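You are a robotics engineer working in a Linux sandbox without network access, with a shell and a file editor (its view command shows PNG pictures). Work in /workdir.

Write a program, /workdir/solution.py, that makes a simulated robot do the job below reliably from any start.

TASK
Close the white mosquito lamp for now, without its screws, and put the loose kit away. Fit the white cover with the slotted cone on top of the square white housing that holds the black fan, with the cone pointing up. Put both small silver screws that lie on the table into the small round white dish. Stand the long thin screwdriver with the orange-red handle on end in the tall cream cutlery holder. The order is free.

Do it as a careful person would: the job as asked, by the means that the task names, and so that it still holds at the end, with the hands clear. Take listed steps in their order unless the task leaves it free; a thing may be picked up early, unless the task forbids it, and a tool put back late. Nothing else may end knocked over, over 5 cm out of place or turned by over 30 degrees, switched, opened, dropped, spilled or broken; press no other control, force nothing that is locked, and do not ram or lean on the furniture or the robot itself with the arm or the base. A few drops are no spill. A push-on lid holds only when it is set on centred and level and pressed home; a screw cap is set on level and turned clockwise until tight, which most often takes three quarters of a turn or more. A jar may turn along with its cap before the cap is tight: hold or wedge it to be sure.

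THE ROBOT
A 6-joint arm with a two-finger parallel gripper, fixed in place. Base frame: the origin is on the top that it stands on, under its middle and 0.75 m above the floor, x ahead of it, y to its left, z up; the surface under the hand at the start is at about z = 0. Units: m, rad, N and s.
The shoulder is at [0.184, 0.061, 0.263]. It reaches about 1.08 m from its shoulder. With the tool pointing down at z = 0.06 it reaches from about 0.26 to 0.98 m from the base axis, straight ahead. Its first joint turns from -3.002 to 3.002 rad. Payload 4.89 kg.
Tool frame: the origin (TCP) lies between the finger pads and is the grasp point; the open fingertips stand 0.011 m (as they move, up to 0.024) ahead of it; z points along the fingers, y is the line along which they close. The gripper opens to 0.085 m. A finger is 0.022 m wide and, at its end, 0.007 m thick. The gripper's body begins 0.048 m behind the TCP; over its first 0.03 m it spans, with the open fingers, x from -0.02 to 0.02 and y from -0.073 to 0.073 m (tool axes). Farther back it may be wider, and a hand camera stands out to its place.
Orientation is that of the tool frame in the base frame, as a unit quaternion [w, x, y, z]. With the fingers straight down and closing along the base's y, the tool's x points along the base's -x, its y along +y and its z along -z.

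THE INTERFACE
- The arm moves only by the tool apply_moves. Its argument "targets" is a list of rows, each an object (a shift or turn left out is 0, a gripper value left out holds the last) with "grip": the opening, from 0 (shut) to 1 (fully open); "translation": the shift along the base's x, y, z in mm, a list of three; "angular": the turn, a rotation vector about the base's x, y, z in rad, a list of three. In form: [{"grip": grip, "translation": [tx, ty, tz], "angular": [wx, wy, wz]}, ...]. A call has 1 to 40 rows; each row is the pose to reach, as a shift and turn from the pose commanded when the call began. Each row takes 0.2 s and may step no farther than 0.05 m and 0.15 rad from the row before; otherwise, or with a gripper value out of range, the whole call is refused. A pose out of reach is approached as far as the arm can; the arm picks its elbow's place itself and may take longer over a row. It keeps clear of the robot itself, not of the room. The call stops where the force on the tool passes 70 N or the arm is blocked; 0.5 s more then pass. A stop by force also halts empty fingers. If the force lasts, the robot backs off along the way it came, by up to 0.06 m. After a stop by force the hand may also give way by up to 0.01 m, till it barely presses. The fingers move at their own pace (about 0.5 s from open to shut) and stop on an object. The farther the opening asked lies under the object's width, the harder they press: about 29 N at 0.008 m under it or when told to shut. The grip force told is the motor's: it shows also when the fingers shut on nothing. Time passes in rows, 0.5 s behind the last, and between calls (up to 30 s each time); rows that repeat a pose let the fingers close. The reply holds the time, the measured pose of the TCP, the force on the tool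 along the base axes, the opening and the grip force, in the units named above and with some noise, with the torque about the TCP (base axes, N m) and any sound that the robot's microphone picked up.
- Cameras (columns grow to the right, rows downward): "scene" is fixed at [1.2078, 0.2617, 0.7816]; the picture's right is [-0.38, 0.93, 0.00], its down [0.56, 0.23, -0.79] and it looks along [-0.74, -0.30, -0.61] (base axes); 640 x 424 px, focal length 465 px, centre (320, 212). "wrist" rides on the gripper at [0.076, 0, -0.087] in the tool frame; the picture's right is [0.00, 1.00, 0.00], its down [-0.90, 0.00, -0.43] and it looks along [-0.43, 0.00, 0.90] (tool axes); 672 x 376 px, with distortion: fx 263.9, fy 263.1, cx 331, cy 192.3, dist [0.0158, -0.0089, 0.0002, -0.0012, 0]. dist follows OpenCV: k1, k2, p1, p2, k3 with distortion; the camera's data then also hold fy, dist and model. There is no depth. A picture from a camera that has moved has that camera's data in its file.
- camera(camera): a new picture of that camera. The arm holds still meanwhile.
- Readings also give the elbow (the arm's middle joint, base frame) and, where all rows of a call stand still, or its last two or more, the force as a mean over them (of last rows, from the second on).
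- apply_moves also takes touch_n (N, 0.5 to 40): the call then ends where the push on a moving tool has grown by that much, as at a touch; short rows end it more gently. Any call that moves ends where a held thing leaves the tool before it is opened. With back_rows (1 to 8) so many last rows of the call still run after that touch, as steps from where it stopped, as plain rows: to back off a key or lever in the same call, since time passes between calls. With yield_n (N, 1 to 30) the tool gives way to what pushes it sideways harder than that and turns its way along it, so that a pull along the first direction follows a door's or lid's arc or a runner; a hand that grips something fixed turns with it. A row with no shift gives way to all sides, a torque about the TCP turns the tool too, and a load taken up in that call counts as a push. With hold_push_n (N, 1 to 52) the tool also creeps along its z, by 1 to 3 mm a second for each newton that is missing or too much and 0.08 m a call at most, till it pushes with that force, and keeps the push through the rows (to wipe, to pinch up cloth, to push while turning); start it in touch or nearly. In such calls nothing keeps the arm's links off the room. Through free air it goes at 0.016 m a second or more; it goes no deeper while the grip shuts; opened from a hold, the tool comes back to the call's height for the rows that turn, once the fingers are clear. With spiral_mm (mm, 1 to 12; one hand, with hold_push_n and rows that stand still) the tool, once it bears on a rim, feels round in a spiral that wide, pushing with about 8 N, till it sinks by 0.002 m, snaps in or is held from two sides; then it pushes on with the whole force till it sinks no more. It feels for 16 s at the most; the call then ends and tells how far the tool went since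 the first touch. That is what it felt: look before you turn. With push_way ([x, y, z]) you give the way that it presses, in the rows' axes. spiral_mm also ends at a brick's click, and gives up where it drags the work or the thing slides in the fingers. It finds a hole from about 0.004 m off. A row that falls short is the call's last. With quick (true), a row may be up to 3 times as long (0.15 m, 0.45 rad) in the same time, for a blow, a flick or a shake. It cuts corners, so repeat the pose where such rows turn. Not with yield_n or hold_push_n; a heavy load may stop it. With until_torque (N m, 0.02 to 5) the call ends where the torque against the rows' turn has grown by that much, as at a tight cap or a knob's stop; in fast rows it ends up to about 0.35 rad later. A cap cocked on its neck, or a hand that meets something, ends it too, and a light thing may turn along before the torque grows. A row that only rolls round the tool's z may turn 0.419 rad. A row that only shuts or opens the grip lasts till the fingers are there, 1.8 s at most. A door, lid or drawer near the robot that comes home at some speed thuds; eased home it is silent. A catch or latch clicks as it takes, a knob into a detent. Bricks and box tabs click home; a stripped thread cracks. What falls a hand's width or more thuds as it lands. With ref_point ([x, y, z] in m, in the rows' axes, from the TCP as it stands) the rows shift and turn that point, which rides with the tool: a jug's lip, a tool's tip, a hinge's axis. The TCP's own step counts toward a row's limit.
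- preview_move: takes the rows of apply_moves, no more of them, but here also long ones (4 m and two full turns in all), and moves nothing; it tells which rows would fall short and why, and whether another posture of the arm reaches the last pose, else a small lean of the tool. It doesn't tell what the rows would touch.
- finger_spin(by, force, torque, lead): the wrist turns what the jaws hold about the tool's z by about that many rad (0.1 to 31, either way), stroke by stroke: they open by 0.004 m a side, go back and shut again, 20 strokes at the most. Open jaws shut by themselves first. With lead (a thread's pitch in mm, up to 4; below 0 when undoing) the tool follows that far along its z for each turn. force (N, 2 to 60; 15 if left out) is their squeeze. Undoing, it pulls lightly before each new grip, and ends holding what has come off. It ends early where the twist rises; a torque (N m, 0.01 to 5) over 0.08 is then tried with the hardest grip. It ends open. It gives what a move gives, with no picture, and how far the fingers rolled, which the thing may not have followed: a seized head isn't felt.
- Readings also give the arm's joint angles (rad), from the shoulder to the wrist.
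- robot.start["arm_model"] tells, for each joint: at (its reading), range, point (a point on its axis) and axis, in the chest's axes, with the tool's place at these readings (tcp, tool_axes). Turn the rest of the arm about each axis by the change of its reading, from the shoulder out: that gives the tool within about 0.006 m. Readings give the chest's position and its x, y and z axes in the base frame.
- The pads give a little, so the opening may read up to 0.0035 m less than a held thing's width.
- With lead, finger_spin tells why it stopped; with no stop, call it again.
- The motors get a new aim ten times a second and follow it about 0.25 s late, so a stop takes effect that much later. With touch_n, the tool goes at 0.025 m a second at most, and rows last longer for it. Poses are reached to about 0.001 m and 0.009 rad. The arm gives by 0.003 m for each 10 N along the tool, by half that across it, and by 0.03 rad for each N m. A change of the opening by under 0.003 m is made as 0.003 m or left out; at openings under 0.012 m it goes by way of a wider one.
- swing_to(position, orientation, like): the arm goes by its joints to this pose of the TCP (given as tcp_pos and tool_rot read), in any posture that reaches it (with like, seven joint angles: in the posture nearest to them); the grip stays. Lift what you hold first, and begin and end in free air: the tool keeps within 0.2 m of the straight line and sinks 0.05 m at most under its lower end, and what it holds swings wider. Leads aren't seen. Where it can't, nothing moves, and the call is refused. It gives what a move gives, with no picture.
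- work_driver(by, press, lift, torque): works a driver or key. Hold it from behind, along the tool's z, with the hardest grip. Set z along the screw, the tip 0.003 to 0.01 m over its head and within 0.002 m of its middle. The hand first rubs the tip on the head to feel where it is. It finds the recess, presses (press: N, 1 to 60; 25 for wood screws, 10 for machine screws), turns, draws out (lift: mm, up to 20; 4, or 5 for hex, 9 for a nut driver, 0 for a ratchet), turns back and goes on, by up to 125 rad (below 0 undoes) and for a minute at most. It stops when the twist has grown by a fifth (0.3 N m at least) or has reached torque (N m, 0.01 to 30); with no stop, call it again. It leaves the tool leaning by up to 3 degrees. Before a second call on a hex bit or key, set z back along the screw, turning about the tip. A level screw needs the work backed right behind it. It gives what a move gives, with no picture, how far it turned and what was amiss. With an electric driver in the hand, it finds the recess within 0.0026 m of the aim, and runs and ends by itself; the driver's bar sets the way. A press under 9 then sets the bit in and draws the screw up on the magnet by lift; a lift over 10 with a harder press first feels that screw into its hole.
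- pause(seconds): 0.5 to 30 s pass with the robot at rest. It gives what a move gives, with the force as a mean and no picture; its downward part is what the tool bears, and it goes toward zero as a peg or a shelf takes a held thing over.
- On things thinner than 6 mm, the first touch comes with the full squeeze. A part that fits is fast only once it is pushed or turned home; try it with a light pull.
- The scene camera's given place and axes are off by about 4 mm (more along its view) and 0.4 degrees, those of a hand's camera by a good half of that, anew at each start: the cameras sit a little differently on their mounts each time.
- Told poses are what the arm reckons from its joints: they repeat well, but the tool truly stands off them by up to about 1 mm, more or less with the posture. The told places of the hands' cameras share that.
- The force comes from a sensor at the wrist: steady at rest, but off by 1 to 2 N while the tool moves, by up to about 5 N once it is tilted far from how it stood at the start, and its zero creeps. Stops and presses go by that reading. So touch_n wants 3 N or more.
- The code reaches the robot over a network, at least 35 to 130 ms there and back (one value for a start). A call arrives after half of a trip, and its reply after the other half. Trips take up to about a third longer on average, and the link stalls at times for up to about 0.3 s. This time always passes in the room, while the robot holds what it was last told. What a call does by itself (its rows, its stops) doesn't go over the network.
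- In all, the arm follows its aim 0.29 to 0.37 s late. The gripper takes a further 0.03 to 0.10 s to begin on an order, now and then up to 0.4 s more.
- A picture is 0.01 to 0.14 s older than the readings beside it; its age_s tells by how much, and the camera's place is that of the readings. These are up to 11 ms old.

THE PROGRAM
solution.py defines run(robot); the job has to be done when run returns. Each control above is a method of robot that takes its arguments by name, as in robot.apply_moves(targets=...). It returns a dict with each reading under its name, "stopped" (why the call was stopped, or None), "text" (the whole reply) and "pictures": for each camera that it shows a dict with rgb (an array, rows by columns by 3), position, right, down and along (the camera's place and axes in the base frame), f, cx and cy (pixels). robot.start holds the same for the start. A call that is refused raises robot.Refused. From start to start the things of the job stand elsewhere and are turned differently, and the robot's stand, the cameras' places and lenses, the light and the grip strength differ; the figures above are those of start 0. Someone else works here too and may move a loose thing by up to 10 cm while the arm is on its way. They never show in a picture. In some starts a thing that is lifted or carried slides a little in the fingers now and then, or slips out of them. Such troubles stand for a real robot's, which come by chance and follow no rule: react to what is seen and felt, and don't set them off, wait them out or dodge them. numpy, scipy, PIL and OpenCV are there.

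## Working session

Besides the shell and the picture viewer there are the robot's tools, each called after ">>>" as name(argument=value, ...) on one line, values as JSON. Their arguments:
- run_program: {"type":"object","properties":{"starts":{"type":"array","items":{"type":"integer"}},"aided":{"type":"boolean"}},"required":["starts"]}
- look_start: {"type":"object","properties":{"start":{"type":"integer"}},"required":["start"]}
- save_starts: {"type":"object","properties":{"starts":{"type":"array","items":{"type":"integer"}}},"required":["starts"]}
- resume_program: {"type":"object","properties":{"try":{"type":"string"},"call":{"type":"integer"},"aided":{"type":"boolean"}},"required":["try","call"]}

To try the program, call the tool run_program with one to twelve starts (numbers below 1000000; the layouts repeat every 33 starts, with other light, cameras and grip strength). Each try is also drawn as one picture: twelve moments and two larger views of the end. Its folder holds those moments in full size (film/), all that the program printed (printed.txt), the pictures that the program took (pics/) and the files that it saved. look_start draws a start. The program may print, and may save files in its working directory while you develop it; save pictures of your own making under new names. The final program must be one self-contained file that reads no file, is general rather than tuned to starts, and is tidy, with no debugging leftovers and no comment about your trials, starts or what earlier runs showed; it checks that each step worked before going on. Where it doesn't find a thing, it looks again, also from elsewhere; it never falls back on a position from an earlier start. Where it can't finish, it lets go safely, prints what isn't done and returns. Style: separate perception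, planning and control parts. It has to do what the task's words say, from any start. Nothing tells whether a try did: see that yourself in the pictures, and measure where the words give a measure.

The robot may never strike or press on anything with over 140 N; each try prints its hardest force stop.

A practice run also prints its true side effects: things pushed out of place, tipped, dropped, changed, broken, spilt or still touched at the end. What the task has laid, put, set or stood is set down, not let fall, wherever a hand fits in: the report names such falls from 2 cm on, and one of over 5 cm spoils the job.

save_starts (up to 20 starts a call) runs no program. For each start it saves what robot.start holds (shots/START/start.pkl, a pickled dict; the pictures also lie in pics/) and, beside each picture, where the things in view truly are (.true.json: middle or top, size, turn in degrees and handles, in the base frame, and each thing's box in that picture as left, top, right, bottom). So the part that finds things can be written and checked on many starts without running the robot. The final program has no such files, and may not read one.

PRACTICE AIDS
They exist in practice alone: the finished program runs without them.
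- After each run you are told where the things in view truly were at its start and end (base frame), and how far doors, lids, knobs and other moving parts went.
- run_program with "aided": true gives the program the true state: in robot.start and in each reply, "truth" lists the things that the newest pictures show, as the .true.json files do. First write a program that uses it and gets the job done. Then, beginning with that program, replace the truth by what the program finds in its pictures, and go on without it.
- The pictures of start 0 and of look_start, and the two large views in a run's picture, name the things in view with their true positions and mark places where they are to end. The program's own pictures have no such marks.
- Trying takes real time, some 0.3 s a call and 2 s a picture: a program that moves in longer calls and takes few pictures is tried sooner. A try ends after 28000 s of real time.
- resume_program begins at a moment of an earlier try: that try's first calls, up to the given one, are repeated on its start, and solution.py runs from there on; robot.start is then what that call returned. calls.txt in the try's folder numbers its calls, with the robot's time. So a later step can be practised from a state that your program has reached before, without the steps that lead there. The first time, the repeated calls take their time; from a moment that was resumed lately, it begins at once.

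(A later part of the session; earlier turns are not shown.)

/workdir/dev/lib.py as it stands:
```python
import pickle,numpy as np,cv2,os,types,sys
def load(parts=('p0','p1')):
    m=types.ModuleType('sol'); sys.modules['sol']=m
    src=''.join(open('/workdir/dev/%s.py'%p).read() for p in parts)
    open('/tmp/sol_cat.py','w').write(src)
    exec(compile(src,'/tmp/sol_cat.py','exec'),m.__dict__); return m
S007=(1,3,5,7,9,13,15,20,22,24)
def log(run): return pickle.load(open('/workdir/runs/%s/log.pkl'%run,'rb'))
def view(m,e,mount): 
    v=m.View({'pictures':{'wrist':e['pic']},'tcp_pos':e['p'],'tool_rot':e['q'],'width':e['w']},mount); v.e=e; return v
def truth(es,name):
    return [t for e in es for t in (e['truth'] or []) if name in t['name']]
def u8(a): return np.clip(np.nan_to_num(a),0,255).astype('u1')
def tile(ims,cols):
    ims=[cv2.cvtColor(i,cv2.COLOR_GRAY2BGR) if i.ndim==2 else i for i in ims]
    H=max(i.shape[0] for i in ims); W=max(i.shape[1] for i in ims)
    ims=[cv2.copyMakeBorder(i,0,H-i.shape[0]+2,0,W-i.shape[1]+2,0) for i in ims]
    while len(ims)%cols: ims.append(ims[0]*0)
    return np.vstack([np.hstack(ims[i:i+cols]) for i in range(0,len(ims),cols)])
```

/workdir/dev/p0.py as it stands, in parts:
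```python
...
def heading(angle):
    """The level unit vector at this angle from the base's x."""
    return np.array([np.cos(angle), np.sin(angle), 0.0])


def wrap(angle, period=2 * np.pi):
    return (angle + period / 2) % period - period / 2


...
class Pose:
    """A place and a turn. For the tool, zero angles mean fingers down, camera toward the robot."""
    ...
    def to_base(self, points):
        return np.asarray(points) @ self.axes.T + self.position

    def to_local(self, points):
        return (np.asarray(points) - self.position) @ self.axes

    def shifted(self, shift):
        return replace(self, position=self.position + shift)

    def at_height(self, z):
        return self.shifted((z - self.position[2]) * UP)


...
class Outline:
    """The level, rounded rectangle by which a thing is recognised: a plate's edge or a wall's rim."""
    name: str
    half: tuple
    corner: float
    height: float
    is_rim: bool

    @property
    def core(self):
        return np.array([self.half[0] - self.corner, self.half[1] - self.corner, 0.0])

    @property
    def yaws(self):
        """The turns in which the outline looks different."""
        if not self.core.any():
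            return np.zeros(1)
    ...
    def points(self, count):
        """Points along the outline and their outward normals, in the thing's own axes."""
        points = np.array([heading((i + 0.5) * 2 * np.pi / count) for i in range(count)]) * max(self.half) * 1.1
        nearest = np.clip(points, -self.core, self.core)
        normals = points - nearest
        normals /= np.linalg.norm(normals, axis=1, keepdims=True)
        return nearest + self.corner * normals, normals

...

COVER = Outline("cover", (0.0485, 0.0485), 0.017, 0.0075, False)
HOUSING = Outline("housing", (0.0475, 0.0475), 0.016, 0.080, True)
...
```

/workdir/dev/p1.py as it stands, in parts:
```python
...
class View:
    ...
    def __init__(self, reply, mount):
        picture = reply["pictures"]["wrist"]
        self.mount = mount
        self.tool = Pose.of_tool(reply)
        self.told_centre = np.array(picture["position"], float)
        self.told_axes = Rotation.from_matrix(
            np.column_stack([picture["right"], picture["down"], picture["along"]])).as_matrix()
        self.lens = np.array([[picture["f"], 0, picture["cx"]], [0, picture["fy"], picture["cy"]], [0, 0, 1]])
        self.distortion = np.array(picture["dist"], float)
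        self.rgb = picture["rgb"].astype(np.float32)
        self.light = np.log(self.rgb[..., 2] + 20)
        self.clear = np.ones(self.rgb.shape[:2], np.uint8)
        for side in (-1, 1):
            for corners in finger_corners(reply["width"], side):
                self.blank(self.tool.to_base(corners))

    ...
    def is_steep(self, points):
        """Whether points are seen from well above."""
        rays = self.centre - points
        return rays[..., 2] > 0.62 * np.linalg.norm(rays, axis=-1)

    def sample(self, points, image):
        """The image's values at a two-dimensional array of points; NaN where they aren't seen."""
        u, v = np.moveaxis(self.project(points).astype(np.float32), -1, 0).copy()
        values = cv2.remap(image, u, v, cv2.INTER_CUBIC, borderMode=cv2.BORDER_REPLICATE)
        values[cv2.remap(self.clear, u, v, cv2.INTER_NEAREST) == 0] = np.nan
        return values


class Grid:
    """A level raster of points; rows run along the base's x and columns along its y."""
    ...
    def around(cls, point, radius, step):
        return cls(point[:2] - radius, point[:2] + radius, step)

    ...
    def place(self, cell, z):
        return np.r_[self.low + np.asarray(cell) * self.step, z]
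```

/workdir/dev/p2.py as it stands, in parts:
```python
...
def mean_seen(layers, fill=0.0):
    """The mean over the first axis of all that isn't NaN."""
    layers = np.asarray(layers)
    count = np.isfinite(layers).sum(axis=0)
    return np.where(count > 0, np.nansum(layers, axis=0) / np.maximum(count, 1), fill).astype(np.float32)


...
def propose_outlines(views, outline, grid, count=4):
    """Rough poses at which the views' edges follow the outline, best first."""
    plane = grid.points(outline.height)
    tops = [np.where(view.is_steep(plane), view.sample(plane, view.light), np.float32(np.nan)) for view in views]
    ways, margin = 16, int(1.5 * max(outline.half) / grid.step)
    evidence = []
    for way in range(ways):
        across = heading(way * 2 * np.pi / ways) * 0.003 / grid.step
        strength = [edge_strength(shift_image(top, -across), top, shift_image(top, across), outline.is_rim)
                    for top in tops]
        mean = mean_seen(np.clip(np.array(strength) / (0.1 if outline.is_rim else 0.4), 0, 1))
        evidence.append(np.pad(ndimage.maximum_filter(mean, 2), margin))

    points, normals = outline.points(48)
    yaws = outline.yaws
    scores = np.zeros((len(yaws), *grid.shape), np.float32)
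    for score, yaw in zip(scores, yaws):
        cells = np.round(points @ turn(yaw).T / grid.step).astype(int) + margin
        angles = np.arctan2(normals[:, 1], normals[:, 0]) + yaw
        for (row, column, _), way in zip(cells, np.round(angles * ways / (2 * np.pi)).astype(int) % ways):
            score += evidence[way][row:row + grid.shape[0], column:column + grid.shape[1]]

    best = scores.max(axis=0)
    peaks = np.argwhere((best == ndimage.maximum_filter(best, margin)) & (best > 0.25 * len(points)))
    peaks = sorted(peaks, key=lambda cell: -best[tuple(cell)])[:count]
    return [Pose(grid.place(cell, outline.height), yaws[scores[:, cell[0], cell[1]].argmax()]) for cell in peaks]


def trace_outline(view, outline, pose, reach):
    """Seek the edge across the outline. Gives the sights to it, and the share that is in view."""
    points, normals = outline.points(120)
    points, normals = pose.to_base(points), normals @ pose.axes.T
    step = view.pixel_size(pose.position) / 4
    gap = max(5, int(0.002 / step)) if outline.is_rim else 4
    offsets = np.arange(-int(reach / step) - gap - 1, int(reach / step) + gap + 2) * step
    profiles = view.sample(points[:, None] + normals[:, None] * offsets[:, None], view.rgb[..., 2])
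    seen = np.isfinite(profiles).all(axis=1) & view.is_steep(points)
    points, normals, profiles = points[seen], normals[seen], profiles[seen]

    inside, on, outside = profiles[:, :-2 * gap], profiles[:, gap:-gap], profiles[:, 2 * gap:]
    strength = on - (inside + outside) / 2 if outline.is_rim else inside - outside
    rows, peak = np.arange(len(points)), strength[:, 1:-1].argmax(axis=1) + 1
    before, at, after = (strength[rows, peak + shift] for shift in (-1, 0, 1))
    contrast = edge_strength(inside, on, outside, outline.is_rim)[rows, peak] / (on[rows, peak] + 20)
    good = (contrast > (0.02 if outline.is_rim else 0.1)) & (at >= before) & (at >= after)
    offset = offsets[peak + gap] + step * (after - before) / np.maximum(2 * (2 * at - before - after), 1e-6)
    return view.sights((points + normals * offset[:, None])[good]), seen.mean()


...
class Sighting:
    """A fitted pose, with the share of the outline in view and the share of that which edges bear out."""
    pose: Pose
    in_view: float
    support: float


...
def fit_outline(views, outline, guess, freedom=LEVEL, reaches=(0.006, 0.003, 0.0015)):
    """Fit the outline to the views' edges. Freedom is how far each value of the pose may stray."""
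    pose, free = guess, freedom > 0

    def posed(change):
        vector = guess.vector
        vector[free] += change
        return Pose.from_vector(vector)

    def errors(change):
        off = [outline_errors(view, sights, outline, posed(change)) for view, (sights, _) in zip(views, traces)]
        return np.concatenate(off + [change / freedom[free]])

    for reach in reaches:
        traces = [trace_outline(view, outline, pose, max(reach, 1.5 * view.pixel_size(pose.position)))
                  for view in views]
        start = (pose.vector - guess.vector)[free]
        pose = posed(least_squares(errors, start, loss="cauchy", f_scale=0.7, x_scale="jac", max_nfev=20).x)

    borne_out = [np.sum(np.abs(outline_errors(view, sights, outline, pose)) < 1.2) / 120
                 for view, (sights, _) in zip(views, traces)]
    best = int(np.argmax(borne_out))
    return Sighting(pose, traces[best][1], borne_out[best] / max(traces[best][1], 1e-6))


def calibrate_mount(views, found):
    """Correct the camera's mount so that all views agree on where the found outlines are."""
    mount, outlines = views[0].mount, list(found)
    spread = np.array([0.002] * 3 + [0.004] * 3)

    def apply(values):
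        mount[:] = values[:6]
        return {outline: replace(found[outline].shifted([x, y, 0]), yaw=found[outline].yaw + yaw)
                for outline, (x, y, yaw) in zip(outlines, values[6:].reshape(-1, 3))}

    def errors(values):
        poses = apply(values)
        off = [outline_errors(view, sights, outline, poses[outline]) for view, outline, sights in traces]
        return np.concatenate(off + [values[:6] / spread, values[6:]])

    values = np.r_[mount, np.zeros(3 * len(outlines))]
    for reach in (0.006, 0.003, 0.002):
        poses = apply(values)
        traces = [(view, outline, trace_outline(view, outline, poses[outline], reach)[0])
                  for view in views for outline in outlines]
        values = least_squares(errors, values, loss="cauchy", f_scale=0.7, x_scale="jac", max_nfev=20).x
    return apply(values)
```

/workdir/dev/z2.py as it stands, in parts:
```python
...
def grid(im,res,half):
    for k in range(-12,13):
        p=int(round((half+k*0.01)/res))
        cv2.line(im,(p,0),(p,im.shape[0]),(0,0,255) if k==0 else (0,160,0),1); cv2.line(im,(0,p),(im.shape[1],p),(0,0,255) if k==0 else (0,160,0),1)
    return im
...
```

```bash
cd /workdir
python3 - <<'E'
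s=open('dev/p0.py').read()
i=s.index('COVER = Outline')
s=s[:i]+'''COVER = Outline("cover", (0.0485, 0.0485), 0.0176, 0.0084, is_rim=False)
HOUSING = Outline("housing", (0.0475, 0.0475), 0.0163, 0.0799, is_rim=True, dark_middle=True)
HOLDER = Outline("holder", (0.0453, 0.0423), 0.0153, 0.1791, is_rim=True)
DISH = Outline("dish", (0.0505, 0.0505), 0.0505, 0.0218, is_rim=False)
'''
s=s.replace("    is_rim: bool\n","    is_rim: bool\n    dark_middle: bool = False\n")
open('dev/p0.py','w').write(s)
s=open('dev/p1.py').read()
s=s.replace("""        self.light = np.log(self.rgb[..., 2] + 20)
""","""        red, green, self.blue = cv2.split(self.rgb)
        self.grey = (red + green + self.blue) / 3
        self.paleness = (self.blue + 1) / (3 * self.grey + 3)
        self.redness = (red - green) / (3 * self.grey + 30)
""").replace("self.rgb = picture","rgb = picture").replace("cv2.split(self.rgb)","cv2.split(rgb)").replace("self.rgb.shape","rgb.shape")
s=s.replace('''    def sample(self, points, image):''','''    def from_above(self, points, image):
        """Like sample, but only where the points are seen steeply."""
        return np.where(self.is_steep(points), self.sample(points, image), np.float32(np.nan))

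    def sample(self, points, image):''')
open('dev/p1.py','w').write(s)
s=open('dev/p2.py').read()
s=s.replace("[np.where(view.is_steep(plane), view.sample(plane, view.light), np.float32(np.nan)) for view in views]","[view.from_above(plane, np.log(view.blue + 20)) for view in views]")
s=s.replace("view.rgb[..., 2]","view.blue").replace("count=4","count=8")
s=s.replace('''    """A fitted pose, with the share of the outline in view and the share of that which edges bear out."""
    pose: Pose
''','''    """A fitted pose, with the share of the outline in the best view and how much of that edges bear out."""
    pose: Pose
    view: View
''').replace("Sighting(pose, traces","Sighting(pose, views[best], traces")
s=s.replace('''def calibrate_mount''','''def has_the_look(sighting, outline):
    """Whether the outline is white and its middle as light or dark as it should be."""
    view, (points, normals) = sighting.view, outline.points(48)
    edge = sighting.pose.to_base(points - normals * (0 if outline.is_rim else 0.003))[None]
    middle = sighting.pose.to_base(points * np.linspace(0.1, 0.5, 5)[:, None, None])
    inner = view.sample(middle, view.grey)
    if np.isnan(inner).all():
        return False
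    is_dark = np.nanmedian(inner) < 0.42 * np.nanmedian(view.sample(edge, view.grey))
    return is_dark == outline.dark_middle and np.nanmedian(view.sample(edge, view.paleness)) > 0.26


def find_outline(views, outline, grid):
    """The pose of a thing that stands on the table, or None."""
    for guess in propose_outlines(views, outline, grid):
        sighting = fit_outline(views, outline, guess)
        if sighting.in_view > 0.55 and sighting.support > 0.75 and has_the_look(sighting, outline):
            return sighting.pose
    return None


def calibrate_mount''')
open('dev/p2.py','w').write(s)
E
cat > dev/t1.py <<'E'
import sys,time; sys.path.insert(0,'dev')
from lib import *
m=load(('p0','p1','p2')); mounts={}
O=((m.COVER,'cover'),(m.HOUSING,'housing'),(m.HOLDER,'holder'),(m.DISH,'dish'))
for s in S007:
    mount=np.zeros(6)
    L=log('007_start%d'%s); es=[e for e in L if e['tag']=='survey']; V=[view(m,e,mount) for e in es]
    g=m.Grid((0.3,-0.7),(0.9,0.7),0.002); found={}; r=[]
    for o,n in O:
        T=truth(es,n)[0]
        for k,p in enumerate(m.propose_outlines(V,o,g)):
            f=m.fit_outline(V,o,p); d=np.hypot(*(f.pose.position-T['centre'])[:2]*1000)
            if d<15: found.setdefault(o,f.pose)
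            if d<15 or (f.support>0.6 and f.in_view>0.5 and m.has_the_look(f,o)): r.append('%s#%d[%s v%.2f s%.2f %d]'%(n[:4],k,'*' if d<15 else 'FALSE',f.in_view,f.support,m.has_the_look(f,o)))
    print(s,*r)
    m.calibrate_mount(V+[view(m,e,mount) for e in L if e['tag']=='calib'],found); mounts[s]=mount
pickle.dump(mounts,open('dev/mounts.pkl','wb'))
E
python3 dev/t1.py
cat > dev/z3.py <<'E'
import sys,time; sys.path.insert(0,'dev')
from lib import *
m=load(('p0','p1','p2')); ims=[]; M=pickle.load(open('dev/mounts.pkl','rb'))
for s in S007:
    L=log('007_start%d'%s)
    row=[]
    for tag,name,z,k in (('screwsearch','long screw',0.002,0),('dishdone','dish',0.006,-1),('driverfar','red screwd',0.008,0)):
        e=[e for e in L if e['tag']==tag][k]; v=view(m,e,M[s]); T=truth([e],name)[0]
        c=np.array(T['centre']); 
        if k==0 and tag=='screwsearch': c[0]=0.615
        if tag=='driverfar': c[0]+=0.04
        g=m.Grid.around(c,0.06,0.0006); P=g.points(z)
        row+=[u8(v.sample(P,e['pic']['rgb'].astype('f4'))[...,::-1]),u8(v.sample(P,v.paleness)*600) if tag!='driverfar' else u8(v.sample(P,v.redness)*600)]
    ims+=row
cv2.imwrite('dev/m1.png',tile(ims[:60],12)[:, :2440])
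E
python3 dev/z3.py
```

```text
1 cove#0[* v1.00 s1.00 1] hous#0[* v1.00 s0.83 1] hold#0[* v1.00 s0.85 1] dish#0[* v1.00 s1.00 1]
3 cove#0[* v1.00 s1.00 1] cove#1[* v1.00 s1.00 1] cove#2[* v1.00 s1.00 1] cove#3[* v1.00 s1.00 1] cove#4[* v1.00 s1.00 1] cove#5[* v1.00 s1.00 1] cove#6[* v1.00 s1.00 1] cove#7[FALSE v1.00 s0.68 1] hous#0[* v1.00 s0.98 1] hold#0[* v1.00 s1.00 1] hold#3[FALSE v1.00 s0.62 1] dish#0[* v1.00 s1.00 1]
5 cove#0[* v1.00 s1.00 1] hous#0[* v1.00 s0.99 1] hold#0[* v1.00 s0.97 1] dish#0[* v1.00 s1.00 1]
7 cove#0[* v1.00 s1.00 1] cove#2[FALSE v1.00 s0.63 1] hous#0[* v1.00 s0.96 1] hold#0[* v1.00 s0.99 1] dish#0[* v1.00 s1.00 1]
9 cove#0[* v1.00 s1.00 1] cove#1[FALSE v1.00 s0.64 1] cove#3[FALSE v0.76 s0.76 1] cove#6[FALSE v0.62 s0.71 1] hous#0[* v1.00 s0.92 1] hold#0[* v1.00 s0.87 1] dish#0[* v1.00 s1.00 1]
13 cove#0[* v1.00 s1.00 1] cove#1[FALSE v1.00 s0.63 1] cove#6[FALSE v0.58 s0.71 1] hous#0[* v1.00 s0.91 1] hold#0[* v1.00 s0.96 1] dish#0[* v1.00 s1.00 1]
15 cove#0[* v1.00 s1.00 1] hous#0[* v1.00 s0.93 1] hold#0[* v1.00 s0.95 1] dish#0[* v1.00 s1.00 1]
20 cove#0[* v1.00 s1.00 1] cove#1[FALSE v1.00 s0.62 1] cove#3[FALSE v1.00 s0.63 1] hous#0[* v1.00 s0.95 1] hold#0[* v1.00 s0.83 1] dish#0[* v1.00 s1.00 1] dish#6[FALSE v0.53 s0.65 1]
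22 cove#0[* v1.00 s1.00 1] cove#1[FALSE v1.00 s0.61 1] cove#7[FALSE v0.57 s0.71 1] hous#0[* v1.00 s0.87 1] hold#0[* v1.00 s0.97 1] dish#0[* v1.00 s1.00 1]
24 cove#0[* v1.00 s1.00 1] cove#1[FALSE v1.00 s0.64 1] cove#2[FALSE v0.75 s0.81 1] cove#7[FALSE v0.55 s0.68 1] hous#0[* v1.00 s0.98 1] hold#0[* v1.00 s0.76 1] dish#0[* v1.00 s1.00 1]
```

View /workdir/dev/m1.png

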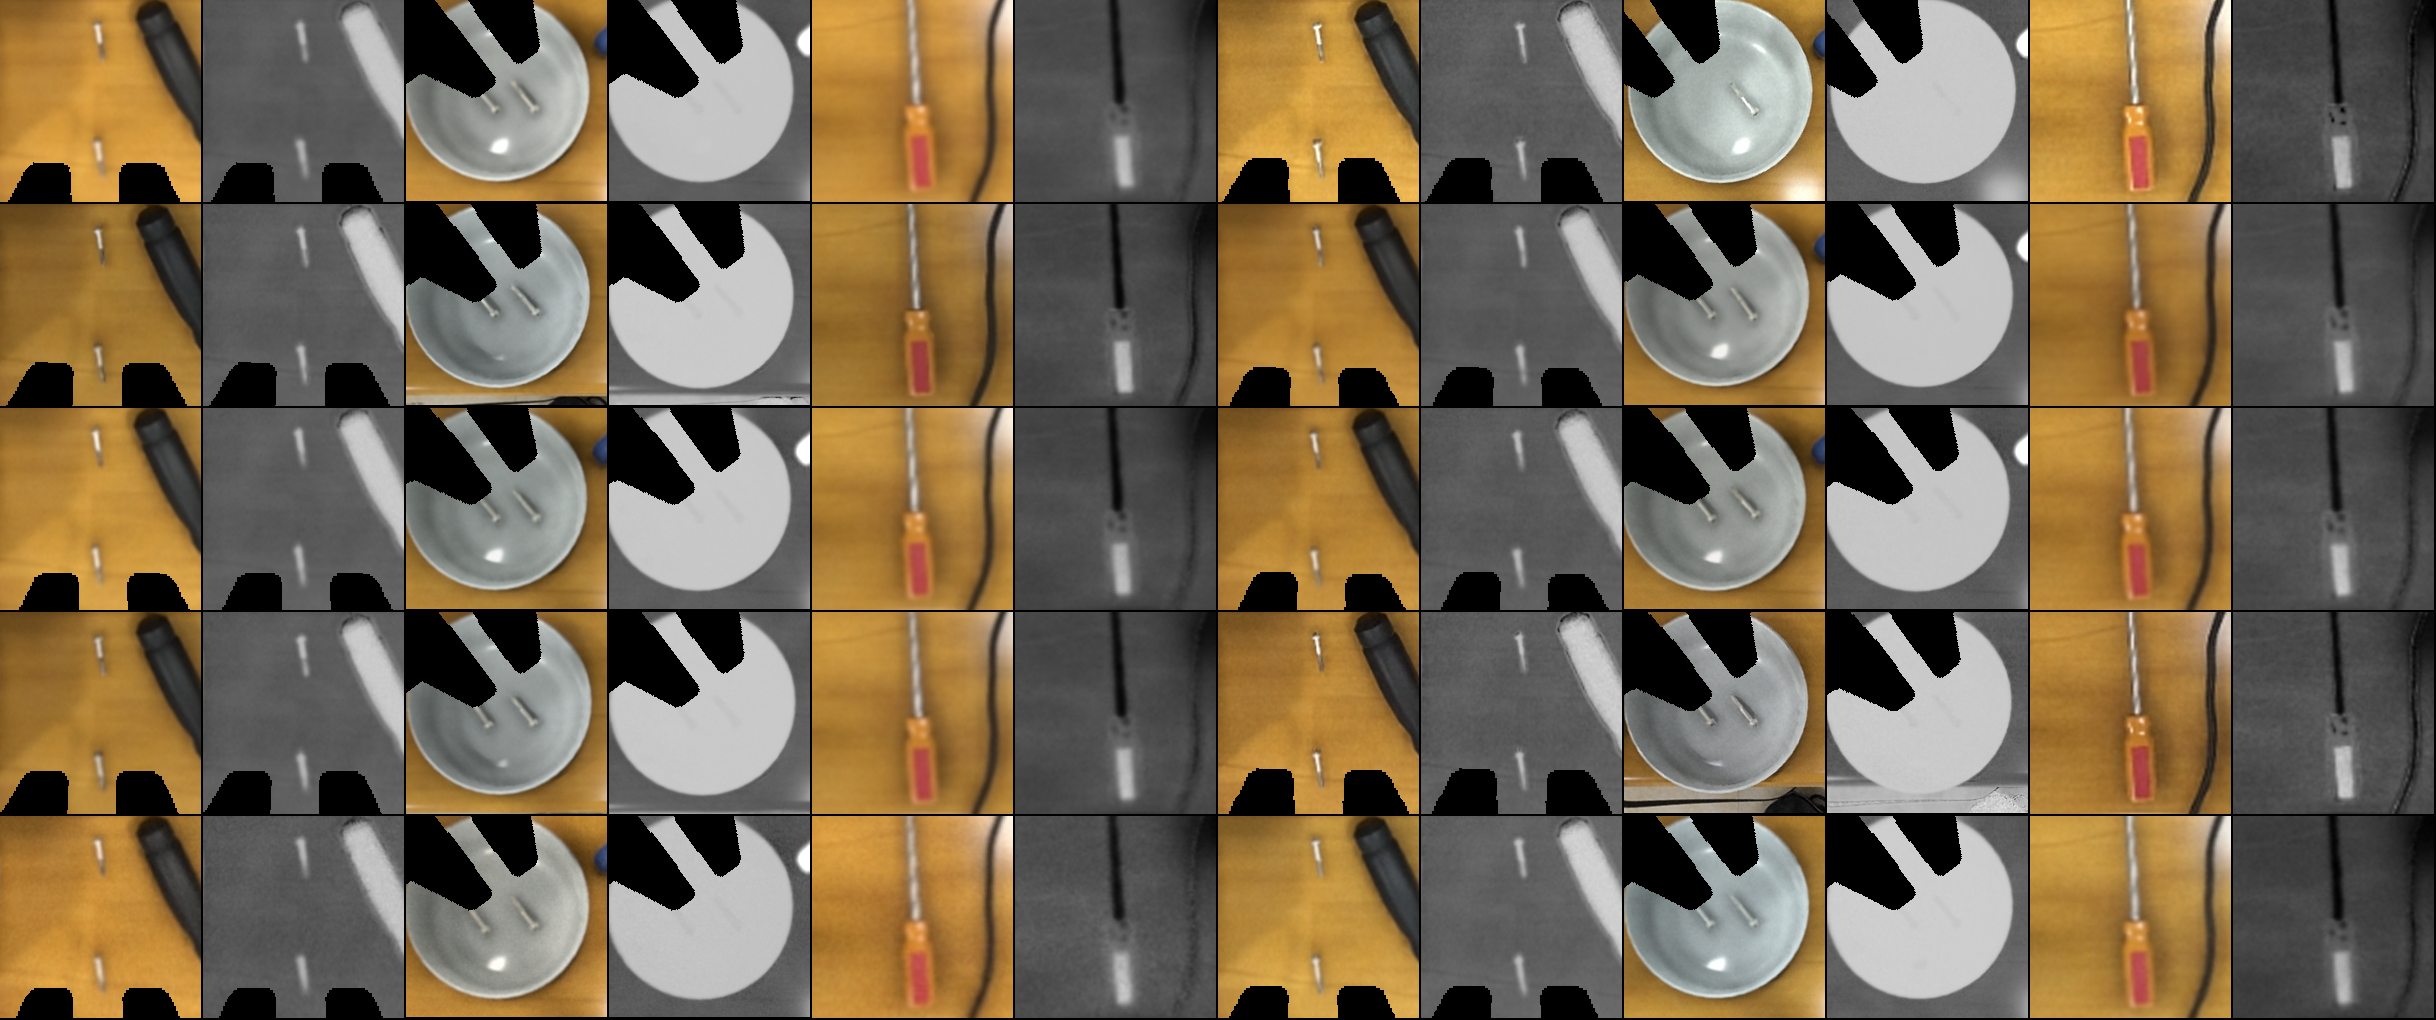

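```bash
cd /workdir; python3 - <<'E'
s=open('dev/p1.py').read()
s=s.replace("rays[..., 2] > 0.62 * np","rays[..., 2] > 0.55 * np")
open('dev/p1.py','w').write(s)
s=open('dev/p2.py').read()
s=s.replace('''        sighting = fit_outline(views, outline, guess)
        if sighting.in_view > 0.55 and sighting.support > 0.75 and has_the_look(sighting, outline):
            return sighting.pose
''','''        joint = fit_outline(views, outline, guess)
        single = fit_outline([joint.view], outline, joint.pose)
        if (single.in_view > 0.6 and single.support > (0.72 if outline.is_rim else 0.85)
                and has_the_look(single, outline)):
            return joint.pose
''')
open('dev/p2.py','w').write(s)
s=open('dev/p0.py').read()
s+='''
SCREW_COUNT = 2
SCREW_LENGTH = 0.024
DRIVER_LENGTH = 0.185
DRIVER_HANDLE = 0.052
'''
open('dev/p0.py','w').write(s)
E
cat > dev/p3.py <<'E'


def disc(diameter, step):
    size = int(diameter / step) // 2 * 2 + 1
    return cv2.getStructuringElement(cv2.MORPH_ELLIPSE, (size, size))


def wood_paleness(views):
    """The share of blue in the table's colour, which fills most of the views' coloured parts."""
    return float(np.median([np.median(view.paleness[(view.paleness < 0.23) & (view.grey > 50)]) for view in views]))


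def thin_marks(views, grid, height):
    """How much paler than the wood around them thin things are; NaN where no wood is seen around."""
    plane, wood, layers = grid.points(height), wood_paleness(views), []
    for view in views:
        pale = view.from_above(plane, view.paleness)
        filled = cv2.GaussianBlur(np.nan_to_num(pale, nan=0.33), (0, 0), 0.0006 / grid.step)
        ground = cv2.morphologyEx(filled, cv2.MORPH_OPEN, disc(0.011, grid.step))
        layers.append(np.where(np.isfinite(pale) & (ground < wood + 0.075), filled - ground, np.nan))
    return mean_seen(layers, fill=np.nan)


def find_screws(views, grid):
    """Poses of the screws that lie on the wood, clearest first. A pose's x runs from tip to head."""
    marks = thin_marks(views, grid, 0.002)
    blocked, marks = np.isnan(marks), np.nan_to_num(marks)
    plane = grid.points(0.002)
    labels, _ = ndimage.label(marks > 0.03)
    found = []
    for label, box in enumerate(ndimage.find_objects(labels), 1):
        box = tuple(slice(max(side.start - int(0.008 / grid.step), 0), side.stop + int(0.008 / grid.step)) for side in box)
        blob, strength = labels[box] == label, marks[box]
        peak = strength[blob].max()
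        body = blob & (strength > 0.35 * peak)
        if peak < 0.05 or not 3e-5 < body.sum() * grid.step ** 2 < 2.4e-4:
            continue
        points, weights = plane[box][body], strength[body]
        centre = np.average(points, axis=0, weights=weights)
        along, across = np.linalg.svd((points - centre) * np.sqrt(weights)[:, None], full_matrices=False)[2][:2]
        run, breadth = (points - centre) @ along, np.ptp((points - centre) @ across)
        ring = (cv2.dilate(blob.astype(np.uint8), disc(0.012, grid.step)) > 0) & ~blob
        if 0.7 < np.ptp(run) / SCREW_LENGTH < 1.25 and breadth < 0.009 and blocked[box][ring].mean() < 0.2:
            along *= -np.sign(run.min() + run.max()) or 1
            found.append((peak, Pose(centre, np.arctan2(along[1], along[0]))))
    return [pose for _, pose in sorted(found, key=lambda item: -item[0])]


def line_means(image, length, step, angles):
    """For each angle, the image's mean along a line of this length through every cell."""
    half = int(length / 2 / step)
    means = []
    for angle in angles:
        kernel = np.zeros((2 * half + 1, 2 * half + 1), np.float32)
        cells = np.round(np.arange(-half, half + 1)[:, None] * heading(angle)[:2]).astype(int) + half
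        kernel[cells[:, 0], cells[:, 1]] = 1
        means.append(cv2.filter2D(image, -1, kernel / kernel.sum(), borderType=cv2.BORDER_CONSTANT))
    return np.array(means)


class Strip(Grid):
    """A raster along the x axis of a pose."""

    def __init__(self, pose, half_length, half_width, step):
        super().__init__((-half_length, -half_width), (half_length, half_width), step)
        self.pose = pose

    def points(self, z):
        return self.pose.at_height(0).to_base(super().points(z))


def measure_driver(views, line):
    """Follow a thin grey line. If it is the screwdriver's shaft, give the handle's end, x away from the tip."""
    strip = Strip(line, 0.15, 0.02, 0.001)
    marks = np.nan_to_num(thin_marks(views, strip, 0.005))
    middle = strip.shape[1] // 2
    core = marks[:, middle - 5:middle + 6]
    ridge = ndimage.median_filter(core.max(axis=1), 5)
    runs, _ = ndimage.label(ndimage.binary_closing(ridge > 0.45 * np.median(ridge[110:190]), np.ones(5)))
    rows = np.flatnonzero((runs == runs[150]) & (runs > 0))
    if not 0.88 < len(rows) * strip.step / (DRIVER_LENGTH - DRIVER_HANDLE) < 1.15:
        return None

    weights = core[rows] ** 2 + 1e-9
    sideways = (weights @ np.arange(-5, 6)) / weights.sum(axis=1) * strip.step
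    run = strip.low[0] + rows * strip.step
    slope, offset = np.polyfit(run, sideways, 1, w=np.sqrt(weights.sum(axis=1)))
    centre = line.to_base([run.mean(), offset + slope * run.mean(), 0])
    ends = [Pose(centre + heading(yaw) * (DRIVER_LENGTH + DRIVER_HANDLE) / 2, yaw)
            for yaw in (line.yaw + slope, line.yaw + slope + np.pi)]
    best = max(ends, key=lambda end: handle_redness(views, end))
    return best if handle_redness(views, best) > 0.03 else None


def handle_redness(views, end):
    """By how much the place of a handle that ends here is redder than the wood beside it."""
    strip = Strip(end.shifted(-heading(end.yaw) * 0.02), 0.014, 0.02, 0.002)
    across = mean_seen(mean_seen([view.from_above(strip.points(0.012), view.redness) for view in views]))
    return across[8:13].mean() - max(across[:3].mean(), across[-3:].mean())


def find_driver(views, grid):
    """The pose of the handle's end of the screwdriver that lies on the table, or None."""
    marks = np.clip(np.nan_to_num(thin_marks(views, grid, 0.005)) / 0.06, 0, 1)
    angles = np.radians(np.arange(0, 180, 3))
    scores = line_means(marks, 0.12, grid.step, angles)
    best = scores.max(axis=0)
    peaks = np.argwhere((best == ndimage.maximum_filter(best, int(0.02 / grid.step))) & (best > 0.6))
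    for cell in sorted(peaks, key=lambda cell: -best[tuple(cell)])[:30]:
        end = measure_driver(views, Pose(grid.place(cell, 0), angles[scores[:, cell[0], cell[1]].argmax()]))
        if end is not None:
            return end
    return None
E
cat > dev/t3.py <<'E'
import sys,time; sys.path.insert(0,'dev')
from lib import *
m=load(('p0','p1','p2','p3')); M=pickle.load(open('dev/mounts.pkl','rb'))
def sc(P,T):
    r=[]
    for p in P:
        d=min(((p.position-t['centre'])[:2]*1000 for t in T),key=np.linalg.norm)
        r.append('(%.1f,%.1f,%.0f)'%(*d,np.degrees(m.wrap(p.yaw-np.pi))) if np.linalg.norm(d)<10 else 'FALSE(%.3f,%.3f)'%tuple(p.position[:2]))
    return ' '.join(r)
def dr(p,T):
    if p is None: return 'none'
    d=(p.position-m.heading(p.yaw)*0.0925-T['centre'])[:2]*1000
    return '(%.1f,%.1f,%.1f)'%(*d,np.degrees(m.wrap(p.yaw))-(T['yaw']-90))
for s in S007:
    L=log('007_start%d'%s); es=[e for e in L if e['tag']=='survey']; V=[view(m,e,M[s]) for e in es]
    t0=time.time(); P=m.find_screws(V,m.Grid((0.3,-0.7),(0.9,0.7),0.001)); t1=time.time()
    T=truth(L[:14],'long screw')
    e=[e for e in L if e['tag']=='screwsearch'][0]
    print(s,'wood %.3f'%m.wood_paleness(V),'%.1f'%(t1-t0),sc(P,T),'| near',sc(m.find_screws([view(m,e,M[s])],m.Grid.around(np.array(T[0]['centre']),0.15,0.0006)),T))
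    T=truth(es,'red screwd')[0]
    t0=time.time(); p=m.find_driver(V,m.Grid((0.3,-0.7),(0.9,0.7),0.002)); r=['%.1f'%(time.time()-t0),dr(p,T)]
    for e in L:
        if e['tag'] in('driverfar','drivernear','driverdown'):
            v=view(m,e,M[s]); p=m.find_driver([v],m.Grid.around(np.array(T['centre']),0.2,0.002)); r.append(dr(p,T)+('%.2f'%m.handle_redness([v],p) if p else ''))
    print('      driver',*r)
E
python3 dev/t3.py
```

```text
1 wood 0.152 0.9 (-4.7,-1.7,8) (-4.5,-1.5,8) | near (-2.6,-0.7,9) (-2.3,-0.7,10)
      driver 0.9 (3.9,0.0,-0.1) (5.4,0.4,-0.0)0.14 (15.9,1.1,0.0)0.13 (8.4,0.7,0.2)0.20
3 wood 0.155 0.8 (-2.2,-0.3,9) (-3.1,-0.4,9) FALSE(0.680,0.667) FALSE(0.665,0.683) FALSE(0.716,0.672) | near (-2.3,0.0,8) (-1.8,0.1,7)
      driver 0.9 (3.4,0.3,-0.2) (9.0,1.0,-0.1)0.14 (16.4,1.6,-0.0)0.08 (4.4,0.8,0.2)0.23
5 wood 0.156 0.7 (-4.2,-0.6,11) (-1.4,-0.1,11) FALSE(0.639,0.597) | near (-2.1,-0.4,10) (-1.6,-0.6,8)
      driver 0.9 (4.9,-0.0,-0.3) (6.4,0.4,-0.1)0.14 (13.9,0.8,-0.1)0.12 (9.4,0.5,0.1)0.17
7 wood 0.151 0.8 (-3.6,-0.5,9) (-3.8,-0.6,12) FALSE(0.639,0.546) | near (-1.4,-0.1,9) (-1.6,-0.0,8)
      driver 0.8 (4.5,1.4,-0.2) (9.4,1.9,0.1)0.13 (13.4,2.0,0.1)0.12 (8.9,1.5,0.2)0.20
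9 wood 0.154 0.7 (-5.0,-2.2,9) (-5.3,-2.7,9) FALSE(0.625,0.700) | near (-4.1,-2.0,9) (-2.7,-1.9,9)
      driver 0.9 (2.5,-1.3,-0.3) (4.4,-0.8,-0.2)0.14 none (7.9,-0.5,0.1)0.17
13 wood 0.151 0.8 (-3.7,-2.1,9) (-5.0,-2.5,10) | near (-2.5,-1.7,9) (-1.7,-1.7,9)
      driver 0.9 (5.0,-0.5,-0.3) (8.4,0.0,-0.0)0.13 (12.5,0.4,-0.1)0.12 (8.9,0.3,-0.1)0.19
15 wood 0.155 0.8 (-2.6,-0.6,10) (-3.2,-0.7,11) | near (-1.2,-0.4,9) (-1.3,-0.4,9)
      driver 0.9 (5.0,0.9,-0.2) (5.9,1.4,-0.0)0.14 (13.9,1.7,0.0)0.09 (4.5,1.3,0.1)0.20
20 wood 0.155 0.8 (-4.6,-0.9,9) (-3.3,-0.9,10) FALSE(0.639,0.544) | near (-3.2,-0.2,9) (-2.7,-0.1,9)
      driver 0.9 (2.9,0.5,0.0) (8.4,2.1,0.0)0.13 (9.5,1.0,0.2)0.17 (3.9,0.8,0.2)0.23
22 wood 0.148 0.8 (-4.6,-1.0,10) | near (-3.5,-0.5,10) (-2.2,-0.5,9)
      driver 0.9 (4.0,-0.4,-0.2) (5.4,-0.2,-0.1)0.13 none (8.9,0.6,0.1)0.20
24 wood 0.161 0.8 (-2.5,-1.1,9) (-5.4,-1.6,8) | near (-1.6,-0.4,10) (-1.6,-0.5,10)
      driver 0.9 (4.0,0.4,-0.2) (5.4,0.9,-0.0)0.14 none (8.5,1.4,0.3)0.17
```

```bash
cd /workdir; python3 - <<'E'
s=open('dev/p3.py').read()
i=s.index('class Strip(Grid)')
s=s[:i]+'''def sample_strip(views, cue, grid, pose, height):
    """The views' mean of a cue on a grid that is given in the axes of a level pose."""
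    plane = pose.at_height(0).to_base(grid.points(height))
    return mean_seen([view.from_above(plane, getattr(view, cue)) for view in views], fill=np.nan)


def follow_shaft(views, line):
    """Centre a rough line on the thin grey mark that it follows. Gives the line and the mark's length."""
    strip = Grid((-0.15, -0.02), (0.15, 0.02), 0.001)
    plane = line.to_base(strip.points(0.005))
    core = np.nan_to_num(thin_marks(views, plane))[:, 15:26]
    ridge = ndimage.median_filter(core.max(axis=1), 5)
    runs, _ = ndimage.label(ndimage.binary_closing(ridge > 0.45 * np.median(ridge[120:180]), np.ones(5)))
    rows = np.flatnonzero((runs == runs[150]) & (runs > 0))
    if len(rows) < 20:
        return line, 0.0
    weights = core[rows] ** 2 + 1e-9
    sideways = (weights @ np.arange(-5, 6)) / weights.sum(axis=1) * strip.step
    run = strip.low[0] + rows * strip.step
    slope, offset = np.polyfit(run - run.mean(), sideways, 1, w=np.sqrt(weights.sum(axis=1)))
    return Pose(line.to_base([run.mean(), offset, 0]), line.yaw + slope), np.ptp(run)


def match_handle(views, joint):
    """Seek the orange-red handle ahead of a shaft's end. Gives how well it shows, and the handle's end."""
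    strip = Grid((-0.05, -0.02), (0.08, 0.02), 0.001)
    redness = sample_strip(views, "redness", strip, joint, 0.011)
    wood = np.median([wood_level(view, view.redness) for view in views])
    middle, handle = mean_seen(redness[:, 19:22].T, fill=wood), round(DRIVER_HANDLE / strip.step)
    start = max(range(25, 75), key=lambda row: middle[row:row + handle].mean() - middle[row - 25:row].mean())
    across = mean_seen(redness[start + 15:start + handle], fill=wood)
    score = across[15:26].mean() - max(wood, across[:5].mean(), across[-5:].mean())
    return score, joint.shifted(heading(joint.yaw) * (strip.low[0] + start * strip.step + DRIVER_HANDLE))


def find_driver(views, grid):
    """The end of the handle of the screwdriver that lies on the table, x away from the tip; or None."""
    marks = np.clip(np.nan_to_num(thin_marks(views, grid.points(0.005))) / 0.08, 0, 1)
    angles = np.radians(np.arange(0, 180, 3))
    scores = line_means(marks, 0.09, grid.step, angles)
    best = scores.max(axis=0)
    peaks = np.argwhere((best == ndimage.maximum_filter(best, int(0.03 / grid.step))) & (best > 0.7))
    found = [(0.025, None)]
    for row, column in peaks[np.argsort(-best[tuple(peaks.T)])][:30]:
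        line, length = follow_shaft(views, Pose(grid.place((row, column), 0), angles[scores[:, row, column].argmax()]))
        if 0.08 < length < 0.16:
            found += [match_handle(views, Pose(line.position + heading(yaw) * length / 2, yaw))
                      for yaw in (line.yaw, line.yaw + np.pi)]
    return max(found, key=lambda item: item[0])[1]


def count_screws_in(view, dish):
    """How many screws show as dark strokes on the dish's floor."""
    grid = Grid.around(dish.position, 0.05, 0.0005)
    plane = grid.points(0.006)
    grey = view.sample(plane, view.grey)
    floor = np.isfinite(grey) & (np.linalg.norm((plane - dish.position)[..., :2], axis=-1) < 0.036)
    if not floor.any():
        return 0
    grey = cv2.GaussianBlur(np.nan_to_num(grey, nan=np.median(grey[floor])), (0, 0), 1.2)
    ground = cv2.medianBlur(np.clip(grey, 1, 255).astype(np.uint8), 27)
    dark = np.clip(1 - grey / ground, 0, 0.12).astype(np.float32) * floor
    angles, count = np.radians(np.arange(0, 180, 10)), 0
    while True:
        scores = line_means(dark, 0.8 * SCREW_LENGTH, grid.step, angles)
        angle, row, column = np.unravel_index(scores.argmax(), scores.shape)
        print('%.3f' % scores.max(), end=' ')
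        if scores.max() < 0.05:
            return count
        local = np.abs(Pose(grid.place((row, column), 0), angles[angle]).to_local(plane))
        dark[(local[..., 0] < 0.75 * SCREW_LENGTH) & (local[..., 1] < 0.0055)] = 0
        count += 1


def align_with_holes(views, pose, outline):
    """Give a square's pose the quarter turn that puts its screw holes, or their posts, on its x = y diagonal."""
    def contrast(yaw):
        ring = np.array([heading(angle) for angle in np.arange(12) * np.pi / 6])
        spots = np.array([[side, side, 0] for side in (-HOLE_OFFSET, HOLE_OFFSET)])
        points = spots[:, None, None] + ring * np.array([0.0006, 0.0034])[:, None, None]
        points = replace(pose, yaw=yaw).to_base(points).reshape(4, -1, 3)
        levels = np.array([view.from_above(points, view.grey).mean(axis=1).reshape(2, 2) for view in views])
        middle, around = levels[..., 0].ravel(), levels[..., 1].ravel()
        return mean_seen((around - middle) / 255 + (around / 255 if outline.is_rim else 0), fill=np.nan)

    first, second = contrast(pose.yaw), contrast(pose.yaw + np.pi / 2)
    print('%.2f/%.2f' % (first, second), end=' ')
    return replace(pose, yaw=pose.yaw + (np.pi / 2 if second > first else 0))
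'''
s=s.replace('''def wood_paleness(views):
    """The share of blue in the table's colour, which fills most of the views' coloured parts."""
    return float(np.median([np.median(view.paleness[(view.paleness < 0.23) & (view.grey > 50)]) for view in views]))
''','''def wood_level(view, cue):
    """A cue's usual value on the table, whose wood makes up most of what is strongly coloured."""
    wood = (view.paleness < 0.23) & (view.grey > 50)
    return float(np.median(cue[wood] if wood.any() else cue))
''')
s=s.replace('''def thin_marks(views, grid, height):''','''def thin_marks(views, plane):''')
s=s.replace('''    plane, wood, layers = grid.points(height), wood_paleness(views), []
''','''    step, layers = np.linalg.norm(plane[1, 0] - plane[0, 0]), []
    wood = np.median([wood_level(view, view.paleness) for view in views])
''').replace("0.0006 / grid.step)","0.0006 / step)").replace("disc(0.011, grid.step)","disc(0.0111, step)")
s=s.replace('''    marks = thin_marks(views, grid, 0.002)
    blocked, marks = np.isnan(marks), np.nan_to_num(marks)
    plane = grid.points(0.002)
''','''    plane = grid.points(0.002)
    marks = thin_marks(views, plane)
    blocked, marks = np.isnan(marks), np.nan_to_num(marks)
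''')
open('dev/p3.py','w').write(s)
s=open('dev/p0.py').read()
s=s.replace("SCREW_COUNT","HOLE_OFFSET = 0.0397\nSCREW_COUNT")
open('dev/p0.py','w').write(s)
s=open('dev/t3.py').read()
s=s.replace("'wood %.3f'%m.wood_paleness(V),","").replace("+('%.2f'%m.handle_redness([v],p) if p else '')","")
s+='''    print('      dish',end=' ')
    for e in L:
        if e['tag'] in ('dishdone',):
            v=view(m,e,M[s]); d=m.find_outline([v],m.DISH,m.Grid.around(np.array(truth([e],'dish')[0]['centre']),0.15,0.002))
            if d is None: print('NODISH',end=' '); d=m.Pose(np.array(truth([e],'dish')[0]['centre']))
            print('=>%d'%m.count_screws_in(v,d),end=' | ')
    print('holes',end=' ')
    for tags,o,n in ((('survey',),m.HOUSING,'housing'),(('calib',),m.HOUSING,'housing'),(('survey',),m.COVER,'cover'),(('coverfar',),m.COVER,'cover'),(('covernear',),m.COVER,'cover'),(('coverdown',),m.COVER,'cover')):
        es=[e for e in L if e['tag'] in tags]; es=es if len(es)>3 else es[-1:]; V=[view(m,e,M[s]) for e in es]; T=truth(es,n)[0]
        p=m.find_outline(V,o,m.Grid.around(np.array(T['centre']),0.15,0.002))
        if p is None: print(tags,'NONE',end=' '); continue
        p=m.align_with_holes(V,p,o); print('[%.0f]'%np.degrees(m.wrap(p.yaw-np.radians(T['yaw']-90),np.pi)),end=' ')
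    print()
'''
open('dev/t3.py','w').write(s)
E
python3 dev/t3.py
```

```text
1 0.7 (-4.7,-1.7,8) (-4.5,-1.5,8) | near (-2.6,-0.7,9) (-2.3,-0.7,10)
      driver 0.8 (0.4,-0.2,-0.1) (1.4,0.1,-0.0) (0.4,-0.0,0.0) (0.5,0.1,0.2)
      dish 0.032 =>0 | 0.111 0.100 0.040 =>2 | 0.118 0.102 0.077 0.073 0.029 =>4 | holes 0.54/0.88 [0] 1.14/0.54 [0] -0.02/0.10 [0] -0.00/0.30 [0] -0.00/0.58 [0] 0.00/0.53 [0] 
3 0.6 (-2.2,-0.3,9) (-3.1,-0.4,9) FALSE(0.680,0.667) FALSE(0.665,0.683) FALSE(0.716,0.672) | near (-2.3,0.0,8) (-1.8,0.1,7)
      driver 1.1 (1.5,0.2,0.0) (1.4,0.4,-0.1) (1.5,0.5,-0.0) (0.4,0.5,0.2)
      dish 0.035 =>0 | 0.039 =>0 | 0.120 0.084 0.035 =>2 | 0.082 0.048 =>1 | holes 1.27/0.52 [0] 0.53/1.43 [0] 0.00/0.45 [0] 0.00/0.69 [0] 0.00/0.79 [0] -0.00/0.66 [0] 
5 0.6 (-4.2,-0.6,11) (-1.4,-0.1,11) FALSE(0.639,0.597) | near (-2.1,-0.4,10) (-1.6,-0.6,8)
      driver 1.3 (2.5,-0.2,-0.3) (1.5,0.1,-0.1) (-23.3,53.5,169.4) (1.4,-0.1,0.1)
      dish 0.071 0.034 =>1 | 0.119 0.116 0.046 =>2 | 0.120 0.108 0.084 0.078 0.069 0.032 =>5 | holes 0.44/0.95 [0] 0.44/1.13 [0] 0.22/-0.00 [0] 0.48/0.00 [0] 0.65/0.00 [0] 0.60/0.00 [1] 
7 0.7 (-3.6,-0.5,9) (-3.8,-0.6,12) FALSE(0.639,0.546) | near (-1.4,-0.1,9) (-1.6,-0.0,8)
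      driver 0.8 (1.5,1.2,-0.2) (1.4,1.3,0.0) (1.5,1.1,0.1) (1.4,0.9,0.2)
      dish 0.035 =>0 | 0.112 0.092 0.033 =>2 | 0.120 0.098 0.085 0.075 0.038 =>4 | holes 0.48/0.92 [0] 0.48/1.16 [0] -0.01/0.16 [0] 0.41/0.00 [-0] 0.61/-0.00 [-0] ('coverdown',) NONE 
9 0.6 (-5.0,-2.2,9) (-5.3,-2.7,9) FALSE(0.625,0.700) | near (-4.1,-2.0,9) (-2.7,-1.9,9)
      driver 0.8 (0.4,-1.5,-0.3) (1.4,-0.9,-0.2) (-15.4,50.1,171.3) (0.4,-1.1,0.1)
      dish 0.035 =>0 | 0.110 0.080 0.034 =>2 | 0.118 0.106 0.089 0.087 0.030 =>4 | holes 0.50/0.86 [0] 0.51/1.05 [0] -0.02/0.09 [-0] 0.00/0.35 [-0] 0.00/0.48 [-0] ('coverdown',) NONE 
13 0.6 (-3.7,-2.1,9) (-5.0,-2.5,10) | near (-2.5,-1.7,9) (-1.7,-1.7,9)
      driver 0.8 (1.5,-0.7,-0.3) (1.4,-0.5,-0.1) (1.4,-0.3,-0.1) (0.4,-0.3,-0.1)
      dish 0.035 =>0 | 0.117 0.092 0.039 =>2 | 0.119 0.115 0.086 0.045 =>3 | holes 0.48/0.86 [0] 0.50/1.20 [0] -0.01/0.10 [-1] -0.00/0.36 [-0] -0.00/0.59 [-0] 0.00/0.65 [-0] 
15 0.6 (-2.6,-0.6,10) (-3.2,-0.7,11) | near (-1.2,-0.4,9) (-1.3,-0.4,9)
      driver 0.8 (1.5,0.7,-0.2) (2.4,1.1,0.0) (1.5,0.9,0.1) (1.5,1.0,0.1)
      dish 0.075 0.032 =>1 | 0.119 0.084 0.044 =>2 | 0.120 0.111 0.077 0.063 0.061 0.021 =>5 | holes 0.48/0.85 [0] 1.05/0.45 [0] -0.02/0.11 [-0] -0.00/0.34 [0] 0.00/0.56 [0] -0.01/0.58 [0] 
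20 0.7 (-4.6,-0.9,9) (-3.3,-0.9,10) FALSE(0.639,0.544) | near (-3.2,-0.2,9) (-2.7,-0.1,9)
      driver 1.1 (0.5,0.4,0.1) (0.4,1.5,-0.0) (1.4,0.4,0.2) (-0.6,0.4,0.2)
      dish NODISH 0.024 =>0 | NODISH 0.118 0.082 0.045 =>2 | NODISH 0.120 0.106 0.058 0.052 0.049 =>4 | holes 0.46/1.19 [0] 0.50/1.25 [0] 0.01/0.36 [0] 0.00/0.62 [0] -0.00/0.73 [0] ('coverdown',) NONE 
22 0.7 (-4.6,-1.0,10) | near (-3.5,-0.5,10) (-2.2,-0.5,9)
      driver 0.8 (1.4,-0.5,-0.3) (1.4,-0.4,-0.1) (0.5,-0.0,0.0) (0.4,0.0,0.1)
      dish 0.034 =>0 | 0.110 0.062 0.042 =>2 | 0.120 0.109 0.071 0.064 0.043 =>4 | holes 0.50/0.78 [0] 0.53/1.10 [0] -0.01/0.11 [-0] 0.29/0.00 [0] 0.45/0.01 [-0] ('coverdown',) NONE 
24 0.7 (-2.5,-1.1,9) (-5.4,-1.6,8) | near (-1.6,-0.4,10) (-1.6,-0.5,10)
      driver 1.0 (1.4,0.2,-0.2) (1.4,0.7,-0.0) (-17.4,52.1,171.6) (0.4,0.7,0.2)
      dish 0.030 =>0 | 0.115 0.107 0.025 =>2 | 0.117 0.106 0.080 0.073 0.022 =>4 | holes 0.96/0.53 [0] 1.23/0.55 [0] 0.20/-0.01 [1] 0.36/0.00 [-0] 0.59/0.00 [-0] ('coverdown',) NONE 
```

```bash
cd /workdir; cat > dev/z3.py <<'E'
import sys,time; sys.path.insert(0,'dev')
from lib import *
m=load(('p0','p1','p2','p3')); ims=[]; M=pickle.load(open('dev/mounts.pkl','rb'))
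for s in (3,5,9,15,22,20):
    L=log('007_start%d'%s); es=[e for e in L if e['tag']=='dishdone']
    for e in (es[0],es[-1],[e for e in L if e['tag']=='driverfar'][0]):
        v=view(m,e,M[s]); c=np.array(truth([e],'dish')[0]['centre'])
        g=m.Grid.around(c,0.05,0.0005); P=g.points(0.006)
        gr=v.sample(P,v.grey); ims.append(u8(v.sample(P,e['pic']['rgb'].astype('f4'))[...,::-1]))
        gr=cv2.GaussianBlur(np.nan_to_num(gr,nan=np.nanmedian(gr)),(0,0),1.2); bg=cv2.medianBlur(u8(gr),31).astype(float)+1e-3
        ims.append(u8(128+(gr/bg-1)*500))
        pl=cv2.GaussianBlur(np.nan_to_num(v.sample(P,v.paleness),nan=.33),(0,0),2); ims.append(u8(128+(pl-np.median(pl[60:140,60:140]))*6000))
cv2.imwrite('dev/m1.png',tile(ims,9))
E
python3 dev/z3.py
```

```text
(no output)
```

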